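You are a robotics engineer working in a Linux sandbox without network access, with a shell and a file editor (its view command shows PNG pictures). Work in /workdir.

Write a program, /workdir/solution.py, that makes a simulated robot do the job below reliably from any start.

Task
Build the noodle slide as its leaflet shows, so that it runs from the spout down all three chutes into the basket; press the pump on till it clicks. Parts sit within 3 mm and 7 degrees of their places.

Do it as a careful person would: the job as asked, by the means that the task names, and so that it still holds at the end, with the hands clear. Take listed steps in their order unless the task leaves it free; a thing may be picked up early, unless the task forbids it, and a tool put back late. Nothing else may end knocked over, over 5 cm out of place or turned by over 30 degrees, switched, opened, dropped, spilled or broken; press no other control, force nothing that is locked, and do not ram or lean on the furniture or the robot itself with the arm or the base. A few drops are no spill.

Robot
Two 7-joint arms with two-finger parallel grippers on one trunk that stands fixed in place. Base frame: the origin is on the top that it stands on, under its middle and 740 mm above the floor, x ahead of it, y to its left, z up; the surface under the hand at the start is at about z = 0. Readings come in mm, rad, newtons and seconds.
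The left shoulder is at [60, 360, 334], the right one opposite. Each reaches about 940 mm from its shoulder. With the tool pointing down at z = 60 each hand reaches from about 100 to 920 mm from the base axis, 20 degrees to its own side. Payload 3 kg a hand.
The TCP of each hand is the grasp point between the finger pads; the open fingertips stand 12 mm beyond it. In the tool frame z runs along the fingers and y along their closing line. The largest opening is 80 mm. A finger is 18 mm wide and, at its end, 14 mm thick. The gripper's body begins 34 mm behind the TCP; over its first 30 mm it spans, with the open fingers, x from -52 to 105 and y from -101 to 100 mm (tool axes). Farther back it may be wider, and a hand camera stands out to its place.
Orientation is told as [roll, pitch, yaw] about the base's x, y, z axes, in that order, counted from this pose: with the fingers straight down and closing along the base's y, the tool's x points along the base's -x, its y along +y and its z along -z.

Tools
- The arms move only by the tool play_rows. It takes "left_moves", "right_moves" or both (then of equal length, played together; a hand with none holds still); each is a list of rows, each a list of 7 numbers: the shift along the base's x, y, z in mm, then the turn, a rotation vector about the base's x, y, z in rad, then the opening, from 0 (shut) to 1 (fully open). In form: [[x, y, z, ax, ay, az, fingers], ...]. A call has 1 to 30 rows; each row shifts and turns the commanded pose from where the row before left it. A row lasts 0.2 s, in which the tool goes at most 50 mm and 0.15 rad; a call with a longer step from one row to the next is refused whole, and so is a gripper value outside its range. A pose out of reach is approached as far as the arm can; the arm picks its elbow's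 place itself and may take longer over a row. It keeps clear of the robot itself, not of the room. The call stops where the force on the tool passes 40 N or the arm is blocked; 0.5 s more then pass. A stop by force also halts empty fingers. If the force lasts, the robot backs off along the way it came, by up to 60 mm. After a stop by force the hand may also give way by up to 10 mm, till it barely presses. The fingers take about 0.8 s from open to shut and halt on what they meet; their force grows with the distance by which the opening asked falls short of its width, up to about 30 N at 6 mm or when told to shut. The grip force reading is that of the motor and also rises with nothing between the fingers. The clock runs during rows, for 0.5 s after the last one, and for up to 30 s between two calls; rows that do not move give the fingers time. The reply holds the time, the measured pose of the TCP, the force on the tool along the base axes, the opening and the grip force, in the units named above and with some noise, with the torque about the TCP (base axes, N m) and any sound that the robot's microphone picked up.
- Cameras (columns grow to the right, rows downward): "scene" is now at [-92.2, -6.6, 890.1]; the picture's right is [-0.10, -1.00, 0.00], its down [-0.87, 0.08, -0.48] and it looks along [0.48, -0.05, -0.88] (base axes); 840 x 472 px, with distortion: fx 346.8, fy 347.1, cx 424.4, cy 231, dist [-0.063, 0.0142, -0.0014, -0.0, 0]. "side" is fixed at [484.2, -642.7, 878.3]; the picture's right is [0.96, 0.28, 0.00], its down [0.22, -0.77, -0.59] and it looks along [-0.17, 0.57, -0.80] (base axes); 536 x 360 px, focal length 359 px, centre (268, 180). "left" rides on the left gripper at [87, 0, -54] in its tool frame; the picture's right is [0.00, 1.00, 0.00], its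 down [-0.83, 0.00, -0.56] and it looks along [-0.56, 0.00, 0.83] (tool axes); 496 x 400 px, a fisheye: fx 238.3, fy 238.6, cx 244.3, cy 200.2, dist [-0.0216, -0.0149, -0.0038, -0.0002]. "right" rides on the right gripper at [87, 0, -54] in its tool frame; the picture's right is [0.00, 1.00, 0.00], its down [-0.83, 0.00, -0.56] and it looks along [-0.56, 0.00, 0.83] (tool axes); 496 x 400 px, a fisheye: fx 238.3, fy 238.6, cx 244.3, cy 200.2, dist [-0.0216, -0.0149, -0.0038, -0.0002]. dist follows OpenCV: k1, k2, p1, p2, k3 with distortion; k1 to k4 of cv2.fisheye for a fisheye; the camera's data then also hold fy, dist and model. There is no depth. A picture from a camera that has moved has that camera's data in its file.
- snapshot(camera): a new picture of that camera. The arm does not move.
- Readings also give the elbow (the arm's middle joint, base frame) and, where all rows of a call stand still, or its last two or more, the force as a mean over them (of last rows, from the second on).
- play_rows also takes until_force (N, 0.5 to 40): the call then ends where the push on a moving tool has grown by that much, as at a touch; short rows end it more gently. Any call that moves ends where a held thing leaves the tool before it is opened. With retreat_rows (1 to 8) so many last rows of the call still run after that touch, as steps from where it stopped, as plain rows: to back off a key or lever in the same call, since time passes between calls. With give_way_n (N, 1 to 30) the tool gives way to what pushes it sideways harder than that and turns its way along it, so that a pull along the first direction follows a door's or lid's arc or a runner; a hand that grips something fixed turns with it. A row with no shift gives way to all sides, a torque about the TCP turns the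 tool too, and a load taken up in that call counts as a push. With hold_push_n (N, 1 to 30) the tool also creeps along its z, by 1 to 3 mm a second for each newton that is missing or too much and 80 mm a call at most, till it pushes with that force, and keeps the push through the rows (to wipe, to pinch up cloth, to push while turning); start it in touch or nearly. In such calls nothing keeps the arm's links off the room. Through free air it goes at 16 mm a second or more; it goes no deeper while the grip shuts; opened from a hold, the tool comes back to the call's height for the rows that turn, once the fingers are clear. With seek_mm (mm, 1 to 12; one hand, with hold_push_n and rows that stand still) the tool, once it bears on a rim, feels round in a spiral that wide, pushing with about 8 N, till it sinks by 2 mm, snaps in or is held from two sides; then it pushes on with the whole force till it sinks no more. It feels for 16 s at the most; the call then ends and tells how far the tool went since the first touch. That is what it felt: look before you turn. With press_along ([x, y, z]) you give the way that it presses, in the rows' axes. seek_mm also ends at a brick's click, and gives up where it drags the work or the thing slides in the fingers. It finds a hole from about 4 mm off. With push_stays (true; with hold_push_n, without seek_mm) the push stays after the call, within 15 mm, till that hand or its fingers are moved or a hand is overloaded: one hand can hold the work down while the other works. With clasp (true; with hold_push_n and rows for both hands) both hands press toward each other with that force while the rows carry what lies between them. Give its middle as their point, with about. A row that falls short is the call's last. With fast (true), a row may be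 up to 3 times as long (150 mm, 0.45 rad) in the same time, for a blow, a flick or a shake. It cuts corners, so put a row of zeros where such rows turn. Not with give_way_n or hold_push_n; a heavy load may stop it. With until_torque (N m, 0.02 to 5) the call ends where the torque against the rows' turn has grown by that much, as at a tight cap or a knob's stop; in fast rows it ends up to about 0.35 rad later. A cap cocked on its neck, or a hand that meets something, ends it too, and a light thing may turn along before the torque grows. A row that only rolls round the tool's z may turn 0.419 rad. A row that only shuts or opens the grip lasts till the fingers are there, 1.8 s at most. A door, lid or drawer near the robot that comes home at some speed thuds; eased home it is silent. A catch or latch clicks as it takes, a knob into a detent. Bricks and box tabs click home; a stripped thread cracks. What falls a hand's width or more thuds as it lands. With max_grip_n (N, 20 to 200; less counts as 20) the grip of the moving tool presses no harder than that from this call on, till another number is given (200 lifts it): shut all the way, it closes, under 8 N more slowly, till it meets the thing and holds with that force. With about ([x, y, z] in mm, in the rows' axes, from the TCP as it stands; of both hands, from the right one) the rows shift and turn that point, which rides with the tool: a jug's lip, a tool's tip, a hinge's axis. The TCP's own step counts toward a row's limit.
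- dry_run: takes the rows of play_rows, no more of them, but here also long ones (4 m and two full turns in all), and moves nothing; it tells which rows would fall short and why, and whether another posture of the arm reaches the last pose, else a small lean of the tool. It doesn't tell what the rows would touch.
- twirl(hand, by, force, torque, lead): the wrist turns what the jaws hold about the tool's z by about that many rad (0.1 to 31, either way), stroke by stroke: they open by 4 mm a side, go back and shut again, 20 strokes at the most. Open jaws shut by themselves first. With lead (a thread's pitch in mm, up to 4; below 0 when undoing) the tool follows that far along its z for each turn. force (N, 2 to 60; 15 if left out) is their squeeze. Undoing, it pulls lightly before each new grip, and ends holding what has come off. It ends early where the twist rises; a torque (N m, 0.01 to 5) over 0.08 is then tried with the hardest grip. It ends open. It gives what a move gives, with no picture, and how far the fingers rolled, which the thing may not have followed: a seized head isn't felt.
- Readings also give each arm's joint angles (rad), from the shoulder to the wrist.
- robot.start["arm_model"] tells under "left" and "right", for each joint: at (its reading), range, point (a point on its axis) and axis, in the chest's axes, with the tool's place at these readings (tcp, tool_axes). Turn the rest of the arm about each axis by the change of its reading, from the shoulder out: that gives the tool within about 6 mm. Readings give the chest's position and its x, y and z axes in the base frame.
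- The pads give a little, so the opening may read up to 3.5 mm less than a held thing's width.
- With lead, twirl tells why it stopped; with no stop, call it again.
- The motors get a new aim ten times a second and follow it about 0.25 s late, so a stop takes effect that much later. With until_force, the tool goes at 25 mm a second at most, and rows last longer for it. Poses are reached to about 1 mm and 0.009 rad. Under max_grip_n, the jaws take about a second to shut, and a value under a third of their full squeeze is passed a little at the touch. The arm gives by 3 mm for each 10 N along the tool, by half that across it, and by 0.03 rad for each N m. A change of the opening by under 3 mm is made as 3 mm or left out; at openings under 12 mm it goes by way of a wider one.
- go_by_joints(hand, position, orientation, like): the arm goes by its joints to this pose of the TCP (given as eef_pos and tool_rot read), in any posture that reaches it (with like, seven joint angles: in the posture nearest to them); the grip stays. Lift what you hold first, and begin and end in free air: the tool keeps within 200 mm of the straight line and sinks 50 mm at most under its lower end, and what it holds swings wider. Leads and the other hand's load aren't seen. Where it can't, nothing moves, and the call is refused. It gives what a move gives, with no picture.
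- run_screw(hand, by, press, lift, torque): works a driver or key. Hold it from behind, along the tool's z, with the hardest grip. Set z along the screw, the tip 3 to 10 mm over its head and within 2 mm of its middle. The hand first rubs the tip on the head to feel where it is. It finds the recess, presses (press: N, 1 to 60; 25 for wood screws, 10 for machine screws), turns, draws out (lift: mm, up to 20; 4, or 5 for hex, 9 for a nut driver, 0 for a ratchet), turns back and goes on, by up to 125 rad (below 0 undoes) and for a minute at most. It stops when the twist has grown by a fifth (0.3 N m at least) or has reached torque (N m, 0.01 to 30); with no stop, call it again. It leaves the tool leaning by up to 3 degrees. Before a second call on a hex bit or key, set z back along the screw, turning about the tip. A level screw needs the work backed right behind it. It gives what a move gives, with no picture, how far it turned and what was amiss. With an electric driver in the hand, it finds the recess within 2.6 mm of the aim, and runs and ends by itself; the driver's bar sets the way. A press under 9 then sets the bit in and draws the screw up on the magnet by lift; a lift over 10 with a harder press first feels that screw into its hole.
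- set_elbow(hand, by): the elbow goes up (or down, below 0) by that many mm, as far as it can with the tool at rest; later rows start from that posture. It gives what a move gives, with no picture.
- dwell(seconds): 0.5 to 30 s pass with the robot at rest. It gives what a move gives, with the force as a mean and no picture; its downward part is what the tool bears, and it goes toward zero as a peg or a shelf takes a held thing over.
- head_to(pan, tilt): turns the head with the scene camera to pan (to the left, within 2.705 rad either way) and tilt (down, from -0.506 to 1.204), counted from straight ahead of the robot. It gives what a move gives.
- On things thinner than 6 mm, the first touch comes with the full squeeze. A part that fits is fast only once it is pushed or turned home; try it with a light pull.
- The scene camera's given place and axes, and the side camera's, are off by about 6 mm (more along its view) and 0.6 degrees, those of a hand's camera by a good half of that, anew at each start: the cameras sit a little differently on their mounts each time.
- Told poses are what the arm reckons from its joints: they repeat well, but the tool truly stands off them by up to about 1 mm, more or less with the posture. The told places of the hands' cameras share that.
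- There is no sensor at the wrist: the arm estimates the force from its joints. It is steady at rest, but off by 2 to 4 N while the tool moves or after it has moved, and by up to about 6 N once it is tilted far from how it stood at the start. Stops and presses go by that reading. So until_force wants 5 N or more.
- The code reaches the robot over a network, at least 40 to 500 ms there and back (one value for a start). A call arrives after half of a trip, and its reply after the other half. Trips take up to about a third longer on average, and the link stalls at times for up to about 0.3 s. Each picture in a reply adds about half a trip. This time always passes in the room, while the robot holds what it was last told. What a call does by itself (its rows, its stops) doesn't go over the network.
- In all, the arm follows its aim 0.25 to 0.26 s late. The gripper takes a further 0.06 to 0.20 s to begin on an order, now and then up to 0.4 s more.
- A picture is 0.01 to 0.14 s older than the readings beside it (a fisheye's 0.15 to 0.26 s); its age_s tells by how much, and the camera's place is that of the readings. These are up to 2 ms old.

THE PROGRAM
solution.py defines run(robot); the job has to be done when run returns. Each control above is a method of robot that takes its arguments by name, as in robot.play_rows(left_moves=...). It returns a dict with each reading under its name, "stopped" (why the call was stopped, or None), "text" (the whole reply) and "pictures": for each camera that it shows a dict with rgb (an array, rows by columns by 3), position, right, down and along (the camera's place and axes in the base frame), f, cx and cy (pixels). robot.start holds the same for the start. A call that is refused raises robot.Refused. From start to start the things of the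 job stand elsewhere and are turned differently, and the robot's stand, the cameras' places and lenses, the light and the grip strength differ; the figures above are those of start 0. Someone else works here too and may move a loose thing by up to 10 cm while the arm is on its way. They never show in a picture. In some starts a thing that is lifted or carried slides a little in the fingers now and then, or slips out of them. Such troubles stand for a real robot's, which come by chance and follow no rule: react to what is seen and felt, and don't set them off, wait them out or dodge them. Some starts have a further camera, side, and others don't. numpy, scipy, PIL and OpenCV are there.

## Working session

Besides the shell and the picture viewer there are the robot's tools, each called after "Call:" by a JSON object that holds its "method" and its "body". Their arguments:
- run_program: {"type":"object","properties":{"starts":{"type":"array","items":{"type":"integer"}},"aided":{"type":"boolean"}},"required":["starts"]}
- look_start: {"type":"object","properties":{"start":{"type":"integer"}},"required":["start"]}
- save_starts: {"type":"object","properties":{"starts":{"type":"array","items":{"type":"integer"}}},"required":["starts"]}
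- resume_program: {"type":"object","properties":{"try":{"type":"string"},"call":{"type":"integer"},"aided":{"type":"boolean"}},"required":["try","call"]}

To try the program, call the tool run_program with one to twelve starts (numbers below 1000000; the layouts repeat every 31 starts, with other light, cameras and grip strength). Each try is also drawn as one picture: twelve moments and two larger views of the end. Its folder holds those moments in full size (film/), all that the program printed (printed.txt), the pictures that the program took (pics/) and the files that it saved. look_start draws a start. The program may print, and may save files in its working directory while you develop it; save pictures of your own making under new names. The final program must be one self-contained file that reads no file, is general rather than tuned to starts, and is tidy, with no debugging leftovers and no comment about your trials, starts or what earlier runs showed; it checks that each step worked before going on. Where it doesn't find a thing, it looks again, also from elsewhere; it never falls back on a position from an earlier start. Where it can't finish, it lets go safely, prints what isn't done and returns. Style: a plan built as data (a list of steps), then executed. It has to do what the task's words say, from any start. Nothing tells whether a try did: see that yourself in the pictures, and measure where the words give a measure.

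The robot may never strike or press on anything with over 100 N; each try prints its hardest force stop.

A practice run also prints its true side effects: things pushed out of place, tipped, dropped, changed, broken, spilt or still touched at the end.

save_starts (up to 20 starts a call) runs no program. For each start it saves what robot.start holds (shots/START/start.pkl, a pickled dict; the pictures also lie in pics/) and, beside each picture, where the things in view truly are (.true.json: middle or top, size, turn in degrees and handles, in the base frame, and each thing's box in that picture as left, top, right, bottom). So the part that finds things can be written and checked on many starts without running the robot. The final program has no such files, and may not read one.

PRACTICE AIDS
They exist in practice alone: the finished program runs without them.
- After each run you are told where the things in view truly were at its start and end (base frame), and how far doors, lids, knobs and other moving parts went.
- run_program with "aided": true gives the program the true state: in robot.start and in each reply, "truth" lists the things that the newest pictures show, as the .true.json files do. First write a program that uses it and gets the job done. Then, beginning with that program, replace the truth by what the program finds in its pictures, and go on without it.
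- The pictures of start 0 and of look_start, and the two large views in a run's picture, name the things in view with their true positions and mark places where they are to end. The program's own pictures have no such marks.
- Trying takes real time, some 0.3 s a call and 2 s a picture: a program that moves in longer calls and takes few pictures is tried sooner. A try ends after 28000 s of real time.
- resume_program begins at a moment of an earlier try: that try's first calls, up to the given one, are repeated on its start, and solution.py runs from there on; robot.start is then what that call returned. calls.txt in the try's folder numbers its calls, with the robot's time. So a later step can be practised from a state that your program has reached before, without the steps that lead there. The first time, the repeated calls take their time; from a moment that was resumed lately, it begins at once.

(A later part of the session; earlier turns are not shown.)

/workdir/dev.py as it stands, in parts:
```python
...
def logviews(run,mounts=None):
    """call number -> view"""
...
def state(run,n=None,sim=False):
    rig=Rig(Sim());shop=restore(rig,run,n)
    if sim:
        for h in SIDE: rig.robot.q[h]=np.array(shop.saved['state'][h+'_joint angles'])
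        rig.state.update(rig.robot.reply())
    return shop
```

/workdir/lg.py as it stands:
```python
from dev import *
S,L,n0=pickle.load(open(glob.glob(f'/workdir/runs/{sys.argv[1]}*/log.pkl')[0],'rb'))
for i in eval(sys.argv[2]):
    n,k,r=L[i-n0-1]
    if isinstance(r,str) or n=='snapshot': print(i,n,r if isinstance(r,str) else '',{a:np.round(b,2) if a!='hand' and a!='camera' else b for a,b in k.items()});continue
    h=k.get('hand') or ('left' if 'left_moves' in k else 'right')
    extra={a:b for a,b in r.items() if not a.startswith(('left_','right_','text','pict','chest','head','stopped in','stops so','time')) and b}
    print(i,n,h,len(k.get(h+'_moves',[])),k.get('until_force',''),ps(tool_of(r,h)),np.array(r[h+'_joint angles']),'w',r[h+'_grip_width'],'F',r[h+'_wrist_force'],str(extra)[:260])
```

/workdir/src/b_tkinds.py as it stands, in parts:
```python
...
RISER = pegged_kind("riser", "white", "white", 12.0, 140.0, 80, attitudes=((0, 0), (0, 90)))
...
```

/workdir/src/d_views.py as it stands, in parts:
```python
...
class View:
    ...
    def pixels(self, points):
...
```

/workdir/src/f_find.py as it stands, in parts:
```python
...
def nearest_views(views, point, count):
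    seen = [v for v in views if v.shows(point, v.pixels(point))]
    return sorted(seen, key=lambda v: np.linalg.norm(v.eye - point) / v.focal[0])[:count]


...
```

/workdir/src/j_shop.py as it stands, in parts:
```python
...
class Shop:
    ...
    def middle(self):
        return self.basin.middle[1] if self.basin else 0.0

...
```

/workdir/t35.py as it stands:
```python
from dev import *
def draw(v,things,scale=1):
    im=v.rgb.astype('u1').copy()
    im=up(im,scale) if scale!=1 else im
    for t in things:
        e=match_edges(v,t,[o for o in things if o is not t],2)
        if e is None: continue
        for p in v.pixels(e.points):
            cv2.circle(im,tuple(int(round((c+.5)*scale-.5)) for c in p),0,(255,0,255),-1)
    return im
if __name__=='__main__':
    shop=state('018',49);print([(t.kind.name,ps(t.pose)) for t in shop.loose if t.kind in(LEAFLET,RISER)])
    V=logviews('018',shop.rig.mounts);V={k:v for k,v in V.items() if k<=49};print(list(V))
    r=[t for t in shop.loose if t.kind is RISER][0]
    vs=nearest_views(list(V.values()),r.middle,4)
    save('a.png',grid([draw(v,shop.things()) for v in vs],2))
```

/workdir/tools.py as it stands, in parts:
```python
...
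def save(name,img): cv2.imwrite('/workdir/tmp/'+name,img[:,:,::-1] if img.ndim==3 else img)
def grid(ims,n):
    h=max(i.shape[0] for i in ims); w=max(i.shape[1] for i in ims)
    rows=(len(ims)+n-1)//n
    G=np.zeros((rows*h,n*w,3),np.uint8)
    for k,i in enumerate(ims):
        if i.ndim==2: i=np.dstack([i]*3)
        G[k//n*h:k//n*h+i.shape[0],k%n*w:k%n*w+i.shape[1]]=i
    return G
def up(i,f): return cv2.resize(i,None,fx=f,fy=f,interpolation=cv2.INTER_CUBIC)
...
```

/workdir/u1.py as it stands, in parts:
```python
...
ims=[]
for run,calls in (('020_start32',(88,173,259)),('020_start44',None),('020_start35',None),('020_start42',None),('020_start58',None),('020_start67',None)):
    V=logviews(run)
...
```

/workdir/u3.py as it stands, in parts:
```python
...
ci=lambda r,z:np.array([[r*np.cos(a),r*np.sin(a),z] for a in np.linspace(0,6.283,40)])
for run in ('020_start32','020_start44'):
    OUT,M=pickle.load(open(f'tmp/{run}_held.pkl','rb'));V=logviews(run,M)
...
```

```bash
cd /workdir; tail -32 runs/012_start5/solution.py | cut -c1-220; for s in 35 42 58 67; do echo == $s; grep -E "STEP|lowered|placed" runs/020_start$s/notes.txt | awk '/STEP/{printf "\n%s %s %s: ",$1,$4,$NF} /lowered/{printf "L(%s %s %s) ",$3,$4,$5} /placed/{printf "P(%s %s %s %s) ",$3,$4,$5,$8}' ; done
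```

```text
        return call
def dev_run(robot,body):
    rec=Recorder(robot);t0=time.process_time()
    try: body(rec)
    except Exception: traceback.print_exc();NOTES.append(traceback.format_exc())
    print('calls',rec.n,'pics',sum(c[0]=='snapshot' for c in rec.log),'cpu %.0f'%(time.process_time()-t0),'clock',[c[2]['time'] for c in rec.log if 'time' in c[2] and not isinstance(c[2],str)][-1:])
    pickle.dump((dict(robot.start),rec.log),open('log.pkl','wb'));open('notes.txt','w').write('\n'.join(NOTES)+'\n')
def resumed(robot):
    S=pickle.load(open('/workdir/shots/0/start.pkl','rb'))
    robot.start={**S,**robot.start};return Rig(robot)
def body(robot):
    rig=resumed(robot);h='right'
    T=rig.tool(h);rig.fingers(h,44);rig.slide(h,raised(T,-12),3);rig.fingers(h,0);T0=rig.tool(h)
    def rep(tag,r,t0):
        print(tag,ps(step_between(T0,rig.tool(h))*[1,1,1,57,57,57]),ps(rig.force(h).round()),r[h+'_wrist_torque'][2],(r['stopped'] or '')[:60])
    for strat in 'EFG':
        for e in ((0,0,0),(1.2,0,0),(0,-1.2,0),(-2.2,0,0),(0,0,3),(0,0,-6),(1,1,-4)):
            rig.slide(h,raised(rig.tool(h),20),5)
            rig.settle(h,nudged(T0,np.r_[e[0],e[1],15,0,0,np.radians(e[2])]));t0=rig.state['time'];T=rig.tool(h)
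            if strat=='E': r=rig.play(h,[T]*15,hold_push_n=20)
            if strat=='F': r=rig.play(h,[T]*15,hold_push_n=18,give_way_n=4)
            if strat=='G':
                r=rig.play(h,[T]*8,hold_push_n=4);z=rig.tool(h)[2,3]-T0[2,3];rig.fingers(h,38);rig.slide(h,raised(T0,12),3);rig.look(h);rig.fingers(h,0)
                rig.play(h,[rig.tool(h)]*8,hold_push_n=5);print('at %.1f'%z,end=' ');r=rig.state
            rep(strat+str(e),r,t0)
            if strat=='G':
                rig.fingers(h,38);rig.settle(h,T0);rig.fingers(h,0);continue
            if rig.tool(h)[2,3]>T0[2,3]+2:
                rig.slide(h,raised(rig.tool(h),8),5);rig.settle(h,raised(T0,15));rig.play(h,[rig.tool(h)]*12,hold_push_n=15)
                if rig.tool(h)[2,3]>T0[2,3]+2: rep('   back',rig.state,0)
            rig.fingers(h,38);rig.settle(h,T0);rig.fingers(h,0);T0=rig.tool(h)
def run(robot): dev_run(robot,body)
== 35

48 dish 0: L([0.9 0.1 -0.6) P(<-0.8 0.4 -2.2|-0.7 0.47) 
71 basket 0: L([-0.2 -0.4 1.2) P(<0.1 -0.0 -1.1|0.4 0.27) 
91 pump 0: 
112 pump 0: 
136 pump 0: L([-0.3 0.0 1.6) P(<-0.1 -0.2 0.8|-0.2 0.33) 
161 pump 0: 
171 joint 0: L([-0.1 0.1 0.9) P(<0.0 0.2 1.3|-0.1 0.35) 
192 chute 1: L([0.1 -0.2 -0.1) P(<-0.2 -0.0 0.0|0.1 0.49) 
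213 joint 0: L([-0.4 0.4 1.1) P(<-0.2 -0.3 2.6|0.0 0.29) 
235 joint 1: L([0.5 0.0 0.8) P(<0.2 0.1 0.1|0.5 0.28) 
250 chute 2: L([1.0 -0.9 0.7) P(<-0.3 -0.0 0.3|0.1 0.41) 
269 joint 0: L([0.1 0.0 12.8) P(<0.3 0.1 0.8|0.4 0.27) P(<0.5 -0.1 1.0|0.2 0.32) 
289 joint 1: 
310 joint 1: L([-0.5 0.6 0.8) P(<0.0 -0.1 0.6|0.1 0.31) 
333 joint 2: L([1.1 0.4 1.1) P(<-0.1 0.2 0.7|0.1 0.26) 
355 chute 3: L([1.1 -0.4 0.9) P(<-0.0 0.1 0.3|-0.1 0.46) 
373 riser 1: L([0.1 -0.0 1.8) P(<0.0 -0.1 1.0|0.2 0.31) 
390 spout 2: L([0.8 1.0 8.2) P(<-0.2 0.6 2.3|-1.2 0.32) P(<-0.1 -0.2 -0.5|-0.6 0.36) 
410 basin 0: == 42

49 dish 0: L([-0.0 -0.5 -0.7) P(<0.4 0.3 1.1|0.0 0.54) 
73 basket 0: L([0.2 0.2 0.4) P(<0.1 0.1 -0.0|0.2 0.41) 
93 pump 0: 
110 pump 0: L([-1.0 -0.3 12.0) P(<0.2 -0.7 0.5|0.9 0.30) P(<-0.8 -0.6 1.3|0.5 0.32) 
130 pump 0: 
139 joint 0: L([-0.1 -0.1 0.7) P(<0.0 0.1 0.2|-0.1 0.33) 
160 chute 1: L([0.2 0.1 0.0) P(<0.2 -0.2 -0.0|0.5 0.54) 
177 joint 0: L([0.1 -0.4 0.8) P(<-0.1 0.0 0.8|0.4 0.30) 
196 joint 1: L([0.5 0.3 0.6) P(<-0.4 0.2 0.9|-0.5 0.34) 
215 chute 2: L([-0.5 -0.4 -0.2) P(<-0.1 0.0 -0.1|-0.0 0.46) 
233 joint 0: L([0.2 0.2 12.1) P(<0.2 -0.1 0.2|-0.2 0.21) P(<-0.3 0.1 0.6|-0.4 0.30) 
253 joint 1: L([0.3 0.3 12.1) P(<0.0 0.2 0.2|-0.4 0.27) P(<-0.0 0.2 0.5|-0.4 0.33) 
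273 joint 2: L([0.7 0.6 0.8) P(<-0.4 -0.5 2.8|0.2 0.31) 
290 chute 3: L([0.6 0.1 -0.4) P(<0.1 0.2 -0.2|-0.6 0.46) 
308 riser 1: 
332 riser 1: L([0.2 -0.3 1.0) P(<-0.0 0.1 -0.0|0.0 0.34) 
342 spout 2: 
367 spout 2: 
377 spout 2: 
385 spout 2: 
395 spout 2: 
405 spout 2: 
415 spout 2: == 58

73 dish 0: L([0.3 0.6 10.6) P(<0.4 0.2 -1.0|-0.3 0.31) P(<-0.2 -0.4 1.4|0.4 0.52) 
97 basket 0: 
112 basket 0: 
129 basket 0: 
147 basket 0: L([0.6 0.2 0.2) P(<0.1 -0.1 -0.3|0.1 0.33) 
164 pump 0: L([0.8 -0.5 16.2) P(<0.1 0.3 10.3|-0.3 0.06) 
219 pump 0: 
247 pump 0: L([0.6 -0.5 -0.9) 
277 pump 0: L([-0.3 0.3 2.7) P(<-0.2 -0.4 0.4|0.0 0.29) 
310 pump 0: 
319 joint 0: 
339 joint 0: 
358 joint 0: L([-0.1 -0.1 0.7) P(<0.2 -0.0 0.9|-0.5 0.29) 
374 chute 1: L([-0.5 0.7 0.2) P(<-0.5 -0.0 0.3|0.1 0.47) 
394 joint 0: 
416 joint 0: 
434 joint 0: L([-0.0 0.1 0.7) P(<-0.0 0.0 0.8|-0.4 0.31) 
452 joint 1: L([-0.2 0.2 0.9) P(<-0.3 -0.2 1.1|0.2 0.31) 
470 chute 2: L([0.1 -0.4 -0.1) P(<0.0 0.2 0.3|-0.3 0.48) 
491 joint 0: 
508 joint 0: 
524 joint 0: L([-0.3 -0.2 12.2) P(<-0.2 0.5 0.8|-0.3 0.27) P(<-0.2 0.5 0.8|-0.4 0.30) 
544 joint 1: L([0.7 0.2 12.7) P(<0.3 -0.2 1.1|-0.1 0.32) P(<0.2 -0.3 0.8|-0.1 0.37) 
578 joint 2: L([0.2 0.2 0.3) P(<0.0 0.4 0.4|-0.0 0.30) 
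595 chute 3: L([0.1 0.4 -0.0) P(<-0.4 -0.2 -0.5|0.3 0.37) 
612 riser 1: 
624 riser 1: 
634 riser 1: 
642 riser 1: 
654 riser 1: 
666 riser 1: == 67

49 dish 0: L([-0.4 0.3 12.7) P(<-0.5 -0.2 1.3|0.1 0.53) P(<-0.2 -0.1 1.3|0.1 0.75) 
72 basket 0: L([-0.3 0.1 0.5) P(<0.3 0.1 0.2|0.1 0.38) 
93 pump 0: 
109 pump 0: L([-0.8 -0.0 1.4) P(<-0.6 -0.3 0.9|-0.1 0.30) 
140 pump 0: 
151 joint 0: 
180 joint 0: L([-0.3 -0.1 0.5) P(<0.1 0.2 1.1|-0.5 0.34) 
191 chute 1: L([-0.1 0.2 0.1) P(<0.3 -0.1 -0.1|0.2 0.51) 
214 joint 0: L([0.1 -0.1 0.6) P(<-0.0 0.1 0.5|0.4 0.33) 
235 joint 1: L([0.2 -0.3 0.7) P(<-0.3 0.2 1.3|-0.1 0.28) 
251 chute 2: L([0.7 -0.2 -0.5) P(<-0.2 0.3 -0.3|-0.7 0.50) 
270 joint 0: L([-0.2 0.4 0.4) P(<0.1 -0.4 0.5|0.2 0.32) 
286 joint 1: L([0.4 -0.1 0.9) P(<0.2 -0.5 0.6|0.4 0.31) 
302 joint 2: 
319 joint 2: L([0.5 -0.1 12.0) P(<-0.1 0.1 1.5|0.1 0.30) P(<-0.1 0.5 1.0|0.1 0.29) 
339 chute 3: 
366 chute 3: 
390 chute 3: 
406 chute 3: 
422 chute 3: L([0.2 0.1 -2.8) L([0.5 -0.3 0.5) P(<-0.0 0.5 -0.3|-1.2 0.46) 
466 riser 1: L([0.2 1.0 1.4) P(<-0.0 -0.1 0.6|0.1 0.30) 
487 spout 2: 
533 spout 2: 
554 spout 2: L([2.8 0.1 8.8) P(<0.2 0.3 -0.1|-0.9 0.12) 
579 spout 2: L([-0.3 0.3 14.6) P(<-0.8 -0.1 4.6|-0.2 0.10) 
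```

```bash
cd /workdir; f(){ awk -v a=$2 -v b=$3 '$1>=a && $1<=b' runs/020_start$1/notes.txt | cut -c1-150; }; echo 35; f 35 91 135; f 35 289 310; echo; echo 42; f 42 308 331;  f 42 342 378
```

```text
35
91    basin seen <0.2 0.0 0.1|-0.0 0.0 -0.0> 0.24
91    placed <0.1 -0.0 -1.1|0.4 -1.2 0.2> 0.27 [27.0 22.0 16.0 10.0]
91 STEP fit pump (black post) 0
91 effort 1
91 pick left (310.1 -99.3 29.5 y167.5 t90.9) (299.4 -96.8 31.3 y166.9 t0.9) 90.00
97    loose seen <-1.6 -3.1 -0.3|0.5 7.1 -0.5> 0.27 3.74
97 TROUBLE the pump is not where it was
112    basin seen <0.2 0.7 0.8|0.1 -0.0 -0.1> 0.32
112 pump (311.4 -95.8 28.1 y177.9 t89.6) 0.32 5
112 STEP fit pump (black post) 0
112 effort 1
112 pick left (311.4 -95.8 28.1 y177.9 t89.6) (300.7 -93.3 30.2 y-13.0 t0.4) 90.00
117    loose seen <0.8 0.4 -0.9|0.3 -0.5 -0.6> 0.24 0.65
117 pump (311.5 -95.9 28.2 y179.5 t89.9) 0.30 6
120    gripped pump 38.90 <-0.3 -0.0 0.1|0.0 -0.1 0.2> [0.6 -0.3 0.7]
122    held seen <-0.0 -0.1 -0.4|-1.1 -0.2 0.1> 0.24 19
122 hand over (300.0 270.0 230.0 y59.1 t74.9) (303.0 274.3 257.2 y56.2 t0.0)
124 TROUBLE the right hand finds no clear way
289    basin seen <0.2 0.4 -0.2|-0.0 0.1 0.3> 0.30
289    placed <0.5 -0.1 1.0|0.2 0.3 1.2> 0.32 [31.0 32.0 31.0 12.0]
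289 STEP fit joint (third green post) 1
289 effort 1
289 pick left (174.0 -207.7 15.6 y-128.4 t90.1) (165.6 -207.9 17.5 y1.2 t29.9) 120.00
291    loose seen <0.6 0.7 -0.4|-0.0 0.3 -0.2> 0.32 1.07
291 joint (174.2 -208.4 15.4 y-129.0 t90.2) 0.30 6
294    gripped joint 29.20 <0.2 0.0 -0.7|-0.5 0.1 -0.0> [-0.9 0.5 1.3]
296    held seen <0.4 0.0 -1.0|-0.3 0.1 -0.2> 0.31 19
296 hand over (300.0 270.0 230.0 y60.3 t60.0) (299.3 268.7 257.0 y4.8 t0.0)
298 TROUBLE the right hand finds no clear way
310    basin seen <-0.5 -1.9 -0.5|-0.0 -0.1 -0.0> 0.27
310 STEP fit joint (third green post) 1

42
308    basin seen <-0.5 -0.1 -0.3|-0.0 0.0 0.1> 0.29
308    placed <0.1 0.2 -0.2|-0.6 0.1 -1.0> 0.46 [46.0 46.0 46.0 33.0]
308 STEP fit riser (black post) 1
308 pick right (456.9 -300.2 8.1 y0.7 t0.0) (456.9 -300.2 141.6 y0.7 t0.0) 0.00
313    loose seen <-0.5 0.5 0.2|0.1 -0.2 -1.0> 0.18 0.73
313 riser (456.5 -300.0 8.0 y0.3 t0.0) 0.32 6
316    gripped riser 23.90 <0.2 -0.1 0.6|0.1 0.5 -0.4> [0.2 0.2 0.6]
318    held seen <4.0 0.9 0.5|-2.3 -24.6 0.3> 0.12 19
318 TROUBLE the riser is not in the fingers as it should be
342    basin seen <0.4 -0.4 -0.1|0.0 -0.0 -0.4> 0.41
342    placed <-0.0 0.1 -0.0|0.0 -0.1 0.4> 0.34 [34.0 34.0 15.0 16.0]
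342 STEP fit spout (black post) 2
342 pick right (234.2 275.3 7.9 y7.9 t0.0) (234.2 275.3 35.9 y-172.1 t0.0) 0.00
345    loose seen <0.1 -0.3 -0.5|-0.5 -0.0 0.7> 0.31 0.28
345 spout (234.3 275.3 7.8 y8.4 t0.0) 0.31 6
348    gripped spout 27.90 <0.9 0.4 -0.1|0.2 0.0 -0.0> [-0.3 0.6 -0.6]
350    held seen <1.3 0.6 -1.0|0.8 2.4 -0.4> 0.25 19
350 deliver right (432.4 204.3 247.9 y91.8 t2.4)
351    stop: stopped in row 9 (right hand): the held thing left the tool; the commanded pose is now the
351    sound: heard thud
351 TROUBLE the right hand ended 210 mm and 94 degrees short (stopped in row 9 (right hand): the held thing left the tool; the commanded pose is now t
367    basin seen <0.0 -1.0 -0.1|0.1 -0.1 -0.2> 0.20
367 spout (139.7 392.1 16.9 y84.0 t93.1) 0.33 4
367 STEP fit spout (black post) 2
367 TROUBLE no spout can be taken
377    basin seen <-1.1 -0.3 -0.4|-0.1 0.1 -0.1> 0.22
377 STEP fit spout (black post) 2
377 TROUBLE no spout can be taken
```

```bash
cd /workdir; f(){ awk -v a=$2 -v b=$3 '$1>=a && $1<=b' runs/020_start$1/notes.txt | cut -c1-150; }; echo 58; f 58 97 147; f 58 164 278
```

```text
58
97    basin seen <-0.2 0.3 -0.5|0.0 -0.0 -0.1> 0.35
97    placed <-0.2 -0.4 1.4|0.4 -0.6 -0.8> 0.52 [39.0 39.0 52.0 14.0]
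97 STEP fit basket (ring) 0
97 pick right (322.1 -336.8 7.9 y27.1 t0.0) (358.5 -338.7 48.9 y87.1 t12.5) 12.50
99 TROUBLE the right hand ended 14 mm and 3 degrees short (None)
112 STEP fit basket (ring) 0
112 pick right (322.1 -336.8 7.9 y27.1 t0.0) (354.5 -320.2 48.9 y117.1 t12.5) 12.50
114    loose seen <-0.6 0.5 0.7|0.7 0.9 0.3> 0.04 0.62
114 TROUBLE the basket is not where it was
129 basket (293.1 -371.2 7.9 y39.8 t0.0) 0.30 5
129 STEP fit basket (ring) 0
129 pick right (293.1 -371.2 7.9 y39.8 t0.0) (329.0 -365.0 48.9 y99.8 t12.5) 12.50
132    stop: stopped in row 17 (right hand): the force on the tool passed its limit at 48 N (the readin
132 TROUBLE the right hand ended 24 mm and 6 degrees short (stopped in row 17 (right hand): the force on the tool passed its limit at 48 N (the readin
147 STEP fit basket (ring) 0
147 pick right (293.1 -371.2 7.9 y39.8 t0.0) (327.2 -383.8 48.9 y69.8 t12.5) 12.50
164    basin seen <-0.2 0.0 0.2|0.0 0.0 -0.1> 0.27
164    placed <0.1 -0.1 -0.3|0.1 0.1 -0.7> 0.33 [33.0 33.0 12.0 9.0]
164 STEP fit pump (black post) 0
164 effort 1
164 pick right (515.9 -296.6 21.6 y42.1 t90.8) (527.0 -295.3 25.4 y12.0 t15.0) 90.00
167    loose seen <0.8 -1.1 0.7|-0.6 -0.9 -0.4> 0.27 0.67
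167 pump (516.6 -296.9 20.3 y23.8 t89.6) 0.28 6
167 effort 1
167 pick right (516.6 -296.9 20.3 y23.8 t89.6) (527.6 -295.7 24.8 y12.2 t15.0) 90.00
169    loose seen <0.7 -0.2 0.2|0.2 -0.6 -0.2> 0.28 0.32
169 pump (516.9 -296.8 20.0 y26.5 t89.6) 0.28 6
170    stop: stopped in row 2 (right hand): the force on the tool passed its limit at 45 N (the reading
172    gripped pump 38.60 <1.0 0.1 1.3|-0.2 -0.4 -0.2> [1.0 2.3 -0.7]
174    held seen (-0.4 -1.8 -0.5 y0.6 t34.3) 0.26 19
174 hand over (300.0 -70.0 230.0 y149.8 t88.5) (298.1 -68.9 258.9 y-26.4 t0.0)
180    held seen (-0.5 1.4 0.9 y0.2 t29.1) 0.23 19
183    gripped pump 38.90 <0.9 0.2 -0.1|0.2 -0.1 0.2> [1.0 -1.6 0.7]
187    held seen <-0.9 0.1 1.5|-1.0 -0.1 4.5> 0.28 19
187 deliver left (419.6 211.5 76.7 y2.3 t1.2)
189    held seen <1.1 0.4 12.4|0.7 2.2 7.1> 0.24 19
189    basin seen <-0.5 -0.3 -0.9|-0.1 0.1 -0.1> 0.29
192    stop: stopped in row 3 (left hand): the force on the tool changed by as much as was asked; the c
192    lowered [0.8 -0.5 16.2 0.0 -0.1 0.0] [0.7 -0.2 1.9]
194    placed <0.1 0.3 10.3|-0.3 -0.3 -1.1> 0.06 [3.0 4.0 6.0 6.0]
196 TROUBLE the pump has slipped out of the fingers
207    basin seen <0.9 0.5 -0.3|-0.0 -0.1 0.3> 0.30
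207 search [370.0 104.5 20.0] pump
219    basin seen <-0.2 -0.1 -0.0|0.0 0.0 -0.1> 0.29
219 pump (513.5 197.3 45.9 y22.8 t102.8) 0.16 4
219 STEP fit pump (black post) 0
219 effort 5
219 pick right (513.5 197.3 45.9 y22.8 t102.8) (517.5 226.2 41.3 y-7.6 t14.8) 90.00
225    loose seen <-1.1 1.1 0.4|3.8 -2.5 1.7> 0.14 0.35
225 TROUBLE the pump is not where it was
236    basin seen <-0.0 -0.2 0.7|-0.0 0.0 0.0> 0.31
236 search [517.7 225.7 20.0] pump
247    basin seen <0.1 0.0 -0.7|0.0 0.0 -0.1> 0.32
247 pump (502.4 212.4 16.0 y-6.7 t55.2) 0.31 4
247 STEP fit pump (black post) 0
247 effort 3
247 pick right (502.4 212.4 16.0 y-6.7 t55.2) (510.5 212.3 24.0 y-176.4 t28.1) 82.50
253    loose seen <-0.4 0.7 -1.7|-0.0 2.0 -1.8> 0.24 0.96
253 pump (501.7 212.8 16.3 y-7.2 t56.1) 0.26 5
256    gripped pump 39.00 <0.2 -0.2 -0.5|0.1 -0.2 -0.1> [-1.3 -1.1 -0.8]
258    held seen <-1.8 -0.6 -0.4|-4.8 0.8 0.9> 0.25 19
258 deliver right (474.4 -134.9 33.3 y5.4 t28.0)
260 aside (484.5 -135.3 24.5 y172.8 t56.1)
263    stop: stopped in row 15 (right hand): the force on the tool changed by as much as was asked; the
263    lowered [0.6 -0.5 -0.9 0.1 -0.2 0.0] [1.3 -0.9 -0.3]
277    basin seen <-0.0 -0.5 0.7|0.0 -0.0 0.3> 0.26
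277 pump (486.2 -101.5 21.1 y-179.5 t90.6) 0.32 4
277 STEP fit pump (black post) 0
277 effort 1
277 pick left (486.2 -101.5 21.1 y-179.5 t90.6) (475.8 -98.0 23.0 y161.4 t0.6) 90.00
```

```bash
cd /workdir; export OMP_NUM_THREADS=1 OPENBLAS_NUM_THREADS=1; head -24 runs/020_start58/notes.txt | cut -c1-130; python lg.py 020_start58 "[97,98,99,100,101,113,130,131,132,133,168,169,170,171]"; cat runs/020_start58/printed.txt | cut -c1-200
```

```text
49 basin (348.8 104.6 0.2 y-91.1 t0.0) 0.34 <0.0 0.0 0.0|0.0 0.0 0.0> <3.8 3.6 -0.2|-0.1 -0.3 -0.1> <1.0 -2.7 -5.2|-0.4 -0.2 -0.5>
49 basket (322.1 -336.8 7.9 y27.1 t0.0) 0.28 7
49 dish (495.0 -130.7 7.9 y7.1 t0.0) 0.27 7
49 pump (515.9 -296.6 21.6 y42.1 t90.8) 0.24 7
49 spout (486.9 518.5 8.0 y48.5 t0.0) 0.37 7
49 chute (227.7 474.2 7.9 y-89.3 t0.0) 0.47 7
49 chute (352.8 389.3 7.8 y-89.2 t0.0) 0.42 7
49 chute (453.0 390.5 7.8 y-89.2 t0.0) 0.39 7
49 joint (491.3 -211.8 8.1 y108.9 t0.0) 0.37 7
49 joint (334.2 -233.8 8.0 y85.3 t0.0) 0.37 7
49 joint (375.2 -81.0 13.5 y106.7 t59.5) 0.37 7
49 joint (232.3 -331.7 8.0 y-62.6 t0.0) 0.37 7
49 joint (267.1 -213.9 8.0 y-161.7 t0.0) 0.38 7
49 joint (347.0 -132.8 8.0 y-106.1 t0.0) 0.37 7
49 basin (348.8 104.6 0.2 y-91.1 t0.0) 0.34 <0.0 0.0 0.0|0.0 0.0 0.0> <3.8 3.6 -0.2|-0.1 -0.3 -0.1> <1.0 -2.7 -5.2|-0.4 -0.2 -0.5>
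49 search [370.0 104.6 20.0] riser
62    basin seen <-0.0 0.5 -0.9|-0.0 0.0 -0.0> 0.34
62 search [220.0 -175.4 20.0] riser
73    basin seen <-0.5 -0.9 1.0|0.0 0.0 0.0> 0.31
73 riser (59.5 245.9 20.7 y57.0 t91.9) 0.17 2
73 STEP fit dish (red post) 0
73 pick right (495.0 -130.7 7.9 y7.1 t0.0) (495.0 -130.7 43.4 y22.1 t0.0) 0.00
77    loose seen <-0.9 -1.0 1.6|0.3 -0.4 -0.4> 0.44 0.87
77 dish (494.8 -131.3 8.0 y8.8 t0.0) 0.32 6
97 snapshot  {'camera': 'right'}
98 play_rows right 2  (355.4 134.3 151.9 y32.2 t0.4) [ 0.84  0.34  0.2   2.13 -0.12  0.68  0.55] w 19.4 F [0.2, -0.4, -0.2] {"right joints allow a turn about the tool's z of": [2.094, -4.712]}
99 play_rows right 18  (381.4 -337.0 128.3 y88.5 t9.9) [ 0.16 -0.15 -0.1   2.85 -0.02  0.62 -1.46] w 19.4 F [14.0, 7.3, 21.7] {"right joints allow a turn about the tool's z of": [3.491, -2.269]}
100 play_rows right 8  (372.9 -339.0 389.3 y87.2 t12.7) [ 0.16 -0.63 -0.09  2.48 -0.02  1.51 -1.43] w 19.4 F [1.8, 0.2, -1.5] {"right joints allow a turn about the tool's z of": [4.712, -3.316]}
101 play_rows right 1  (373.1 -339.0 400.8 y87.2 t12.7) [ 0.16 -0.63 -0.08  2.45 -0.02  1.54 -1.42] w 19.4 F [1.2, -0.5, -1.5] {"right joints allow a turn about the tool's z of": [4.712, -3.316]}
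113 play_rows right 17  (368.2 -313.7 116.4 y117.3 t12.2) [ 0.14 -0.13  0.02  2.87 -0.1   0.61 -1.79] w 19.4 F [0.5, -1.3, -0.1] {"right joints allow a turn about the tool's z of": [4.014, -1.92]}
130 play_rows left 9  (314.4 -129.8 400.3 y-30.0 t7.9) [ 1.18 -0.09 -0.06  2.03 -0.09  1.09  0.63] w 80.0 F [0.9, -1.0, -0.4] {"left joints allow a turn about the tool's z of": [4.189, -1.396]}
131 go_by_joints left 0  (380.0 525.8 450.3 y-0.2 t0.1) [-0.47 -0.63 -0.    2.36  0.    1.41 -0.48] w 80.0 F [0.7, -1.1, 1.1] {}
132 play_rows right 18  (356.7 -364.8 137.7 y97.6 t6.5) [ 0.12 -0.3  -0.16  2.97 -0.12  0.58 -1.63] w 19.4 F [0.3, 0.1, 3.8] {'stopped': 'stopped in row 17 (right hand): the force on the tool passed its limit at 48 N (the readings are from after the stop); the commanded pose is now the measured one', "right joints allow a turn about the tool's z of": [4.538, -2.618]}
133 play_rows right 8  (356.3 -365.2 400.0 y97.7 t7.7) [ 0.14 -0.76 -0.11  2.55 -0.09  1.49 -1.62] w 19.4 F [1.8, 0.2, -1.4] {"right joints allow a turn about the tool's z of": [4.887, -3.142]}
168 play_rows right 4  (532.8 -314.8 95.8 y12.1 t14.2) [ 0.17  0.27 -0.1   2.41  0.5   0.58 -0.58] w 54.1 F [11.4, 2.2, 13.7] {"right joints allow a turn about the tool's z of": [2.967, -4.189]}
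169 snapshot  {'camera': 'right'}
170 play_rows right 2  (535.7 -315.0 95.1 y11.3 t15.1) [ 0.16  0.28 -0.1   2.4   0.52  0.6  -0.58] w 54.1 F [3.2, -0.6, 2.8] {'stopped': 'stopped in row 2 (right hand): the force on the tool passed its limit at 45 N (the readings are from after the stop); the commanded pose is now the measured one', "right joints allow a turn about the tool's z of": [2.793, -4.189]}
171 play_rows right 16 10 (526.8 -295.5 23.2 y12.3 t15.2) [ 0.11  0.46  0.03  2.39  0.72  0.39 -0.76] w 54.1 F [1.2, 2.4, -0.3] {"right joints allow a turn about the tool's z of": [3.142, -4.189]}
fit basket (ring): the right hand ended 14 mm and 3 degrees short (None)
fit basket (ring): the basket is not where it was
fit basket (ring): the right hand ended 24 mm and 6 degrees short (stopped in row 17 (right hand): the force on the tool passed its limit at 48 N (the readings are from after the stop); the commanded 
fit pump (black post): the pump has slipped out of the fingers
fit pump (black post): the pump is not where it was
fit joint (first green post): the joint is not where it was
fit joint (first green post): the joint is not where it was
fit joint (second green post): the joint is not where it was
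fit joint (second green post): the joint is not where it was
fit joint (third green post): the left hand ended 33 mm and 3 degrees short (None)
fit joint (third green post): the joint is not where it was
fit riser (black post): no riser can be taken
fit riser (black post): no riser can be taken
fit riser (black post): no riser can be taken
fit riser (black post): no riser can be taken
fit riser (black post): no riser can be taken
fit riser (black post): no riser can be taken
fit riser (black post): the left hand ended 7 mm and 2 degrees short (None)
fit riser (black post): the left hand ended 172 mm and 98 degrees short (stopped in row 5 (left hand): the force on the tool passed its limit at 46 N (the readings are from after the stop); the comman
fit riser (black post): the left hand ended 126 mm and 174 degrees short (stopped in row 14 (left hand): the force on the tool passed its limit at 40 N (the readings are from after the stop); the comm
Not done: fit riser (black post), fit spout (black post), inspect basin (all)
calls 682 pics 174 cpu 236 clock [1803.2]
```

View /workdir/runs/020_start58/film.png

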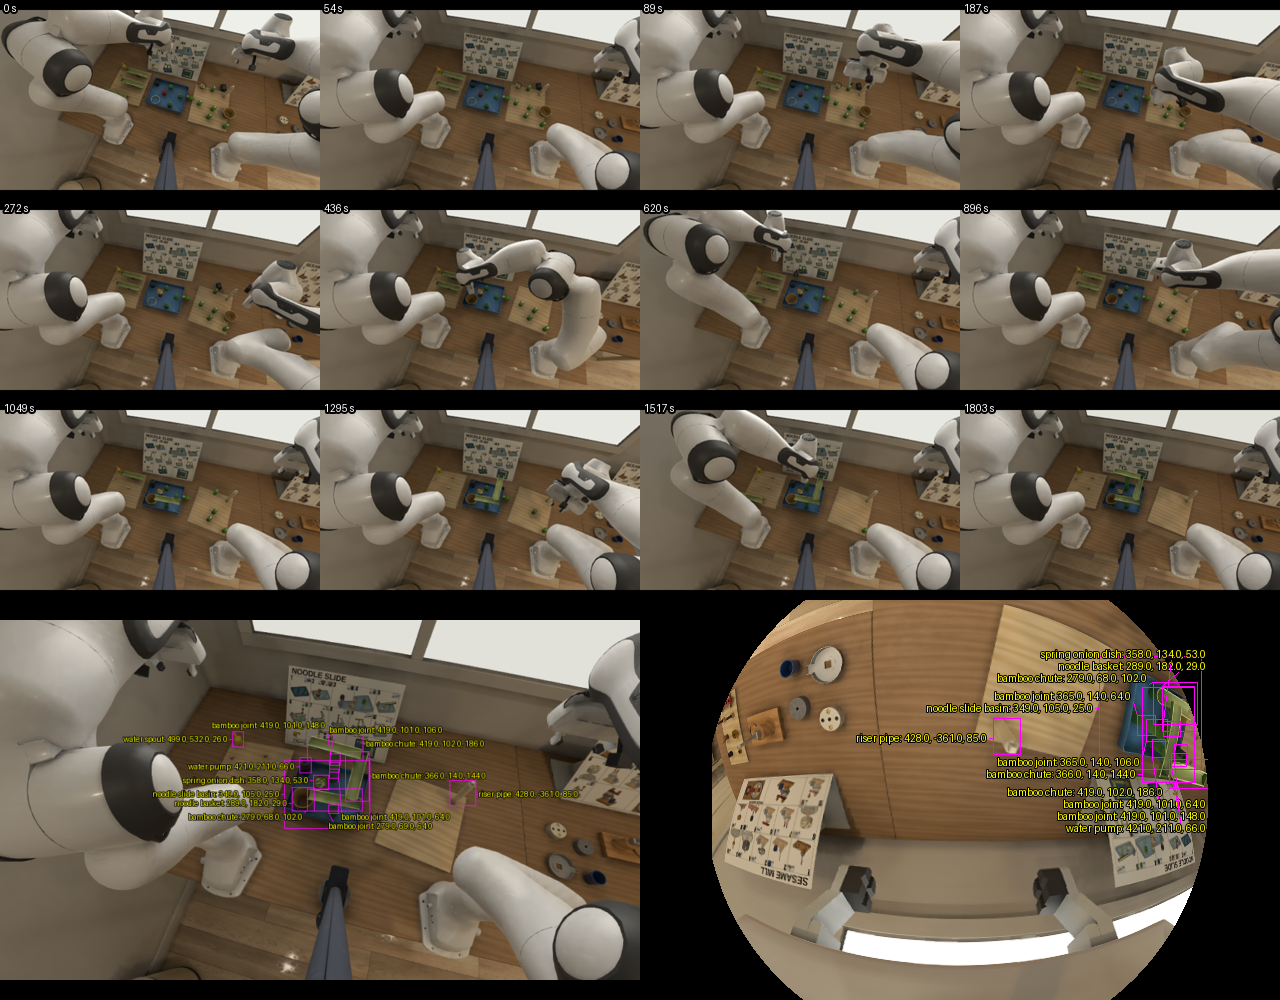

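```bash
cd /workdir; export OMP_NUM_THREADS=1 OPENBLAS_NUM_THREADS=1; cat tools.py e_survey.py t37.py; cat > u4.py <<'E'
from t35 import *
ims=[]
for run,xy in (('020_start32',(465,-305)),('020_start58',(428,-361)),('020_start44',None),('020_start42',(457,-300)),):
    shop=state(run);V=logviews(run,shop.rig.mounts)
    if xy is None: xy=[t for t in shop.loose if t.kind is RISER][0].middle[:2]
    if '58' in run: xy=(468,-327)
    V=[v for k,v in V.items() if k<=49 and v.cam!='scene'];c=np.array([*xy,80])
    for v in nearest_views(V,c,5):
        p=v.pixels(c).round().astype(int)+70;cut=lambda a:np.pad(a,((70,70),(70,70),(0,0)))[p[1]-70:p[1]+70,p[0]-42:p[0]+42]
        ims.append(up(np.hstack([cut(v.rgb.astype('u1')),cut(np.uint8(np.repeat(v.colours['white'][...,None],3,2)*255))]),2))
save('a.png',grid(ims,5))
E
python u4.py
```

```text
import pickle, json, numpy as np, cv2, glob, os
def load(s): return pickle.load(open(f'/workdir/shots/{s}/start.pkl','rb'))
def truth(s):
    out={}
    for f in glob.glob(f'/workdir/shots/{s}/pics/*.true.json'):
        for t in json.load(open(f))['things']:
            out[(t['name'],tuple(t['centre']))]=t
    return sorted(out.values(),key=lambda t:t['name'])
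def save(name,img): cv2.imwrite('/workdir/tmp/'+name,img[:,:,::-1] if img.ndim==3 else img)
def grid(ims,n):
    h=max(i.shape[0] for i in ims); w=max(i.shape[1] for i in ims)
    rows=(len(ims)+n-1)//n
    G=np.zeros((rows*h,n*w,3),np.uint8)
    for k,i in enumerate(ims):
        if i.ndim==2: i=np.dstack([i]*3)
        G[k//n*h:k//n*h+i.shape[0],k%n*w:k%n*w+i.shape[1]]=i
    return G
def up(i,f): return cv2.resize(i,None,fx=f,fy=f,interpolation=cv2.INTER_CUBIC)
from explib import rpy2R
def proj(P,W):
    W=np.asarray(W,float)-P['position']
    x=W@P['right'];y=W@P['down'];z=W@P['along'];k=P.get('dist',np.zeros(5))
    if P.get('model')=='fisheye':
        r=np.hypot(x,y)+1e-9;t=np.arctan2(r,z);t2=t*t
        s=t*(1+t2*(k[0]+t2*(k[1]+t2*(k[2]+t2*k[3]))))/r
        a,b=x*s,y*s
    else:
        a=x/z;b=y/z;r2=a*a+b*b;s=1+r2*(k[0]+r2*(k[1]+r2*k[4]))
        a,b=a*s+2*k[2]*a*b+k[3]*(r2+2*a*a),b*s+k[2]*(r2+2*b*b)+2*k[3]*a*b
    return np.stack([a*P['f']+P['cx'],b*P.get('fy',P['f'])+P['cy']],-1)
def planeview(P,o,u,v,ur,vr,res=.5,step=20,gain=1):
    us=np.arange(ur[0],ur[1],res);vs=np.arange(vr[0],vr[1],res)
    W=o+us[None,:,None]*np.array(u)+vs[:,None,None]*np.array(v)
    m=proj(P,W).astype('f4');im=cv2.remap(P['rgb'],m[...,0],m[...,1],cv2.INTER_CUBIC)
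    im=np.clip(im*float(gain),0,255).astype('u1')
    if step:
      ov=im.copy()
      for a in np.arange(np.ceil(ur[0]/step)*step,ur[1],step):
        c=int((a-ur[0])/res);cv2.line(ov,(c,0),(c,9999),(0,255,255),1);cv2.putText(im,str(int(a)),(c+1,10),0,.35,(255,255,0))
      for a in np.arange(np.ceil(vr[0]/step)*step,vr[1],step):
        c=int((a-vr[0])/res);cv2.line(ov,(0,c),(9999,c),(0,255,255),1);cv2.putText(im,str(int(a)),(1,c-1),0,.35,(255,255,0))
      im=cv2.addWeighted(im,.8,ov,.2,0)
    return im
def log(n): return pickle.load(open(glob.glob(f'/workdir/runs/{n:03d}_*')[0]+'/log.pkl','rb'))
def slog(s):
    f=glob.glob(f'/workdir/runs/008_start{s}/log.pkl') or glob.glob(f'/workdir/runs/00[67]_start{s}/log.pkl')
    return pickle.load(open(f[0],'rb'))[:17]
SURVEYS=[0,3,6,9,14,18,21,23,24,30]
def body(robot):
    shop=Shop(Rig(robot));shop.survey()
    print([ (k.name,sum(p.kind is k for p in shop.loose)) for k in PARTS if sum(p.kind is k for p in shop.loose)!=k.count],len(shop.views),len(shop.scenery))
    pickle.dump(([(t.kind.name,t.pose) for t in shop.things()],shop.rig.mounts),open('world.pkl','wb'))
def run(robot): dev_run(robot,body)
# offline survey on logged pictures
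from dev import *
def surveyviews(run):
    if isinstance(run,int): V,M=mkviews(tools.slog(run));return V,M
    rig=Rig(Fake());V=logviews(run,rig.mounts);n=min(pickle.load(open(glob.glob(f'runs/{run}*/states.pkl')[0],'rb'))[0])
    return [v for k,v in V.items() if k<=n],rig.mounts
def offsurvey(run):
    V,M=surveyviews(run);shop=Shop(Rig(Sim()));shop.rig.mounts=M
    scene=[v for v in V if v.cam=='scene'][-1];views=[v for v in V if v.cam in SIDE]
    shop.basin=find(BASIN,[scene],[],(200,-300),(520,450),1)[0]
    shop.basin=best_fit(BASIN,[shop.basin.pose,shop.basin.pose@turn(Z,180)],views,[],(14,10,7,5))[1]
    shop.calibrate(views,(12,9,7,5,4,3,2,2));shop.find_missing(views);shop.calibrate(views,(3,2,2))
    return shop,views
def compare(shop,s):
    T=tools.truth(s%31);out=[]
    for t in shop.loose:
        c=[np.array(x['centre']) for x in T if kind_of(x['name']) is t.kind];C=apply(t.pose,t.kind.mesh.corners);m=(C.min(0)+C.max(0))/2
        d=min([np.linalg.norm(x-m) for x in c] or [0]);L=likeness(t,t.views,shop.things(t))
        out.append('%s%s%.2f'%(t.kind.name[:2],'' if d<6 else '[off %.0f]'%d,L)+('' if tilt_of(t.pose)<1 else '/t%.0f'%tilt_of(t.pose)))
    return ' '.join(out)+' missing '+str([k.name for k in (LEAFLET,*PARTS) if shop.missing(k)])
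if __name__=='__main__':
  for run,s in eval(sys.argv[1]):
    t0=time.process_time();shop,views=offsurvey(run);print(run,compare(shop,s),'%.0fs'%(time.process_time()-t0),flush=True)
```

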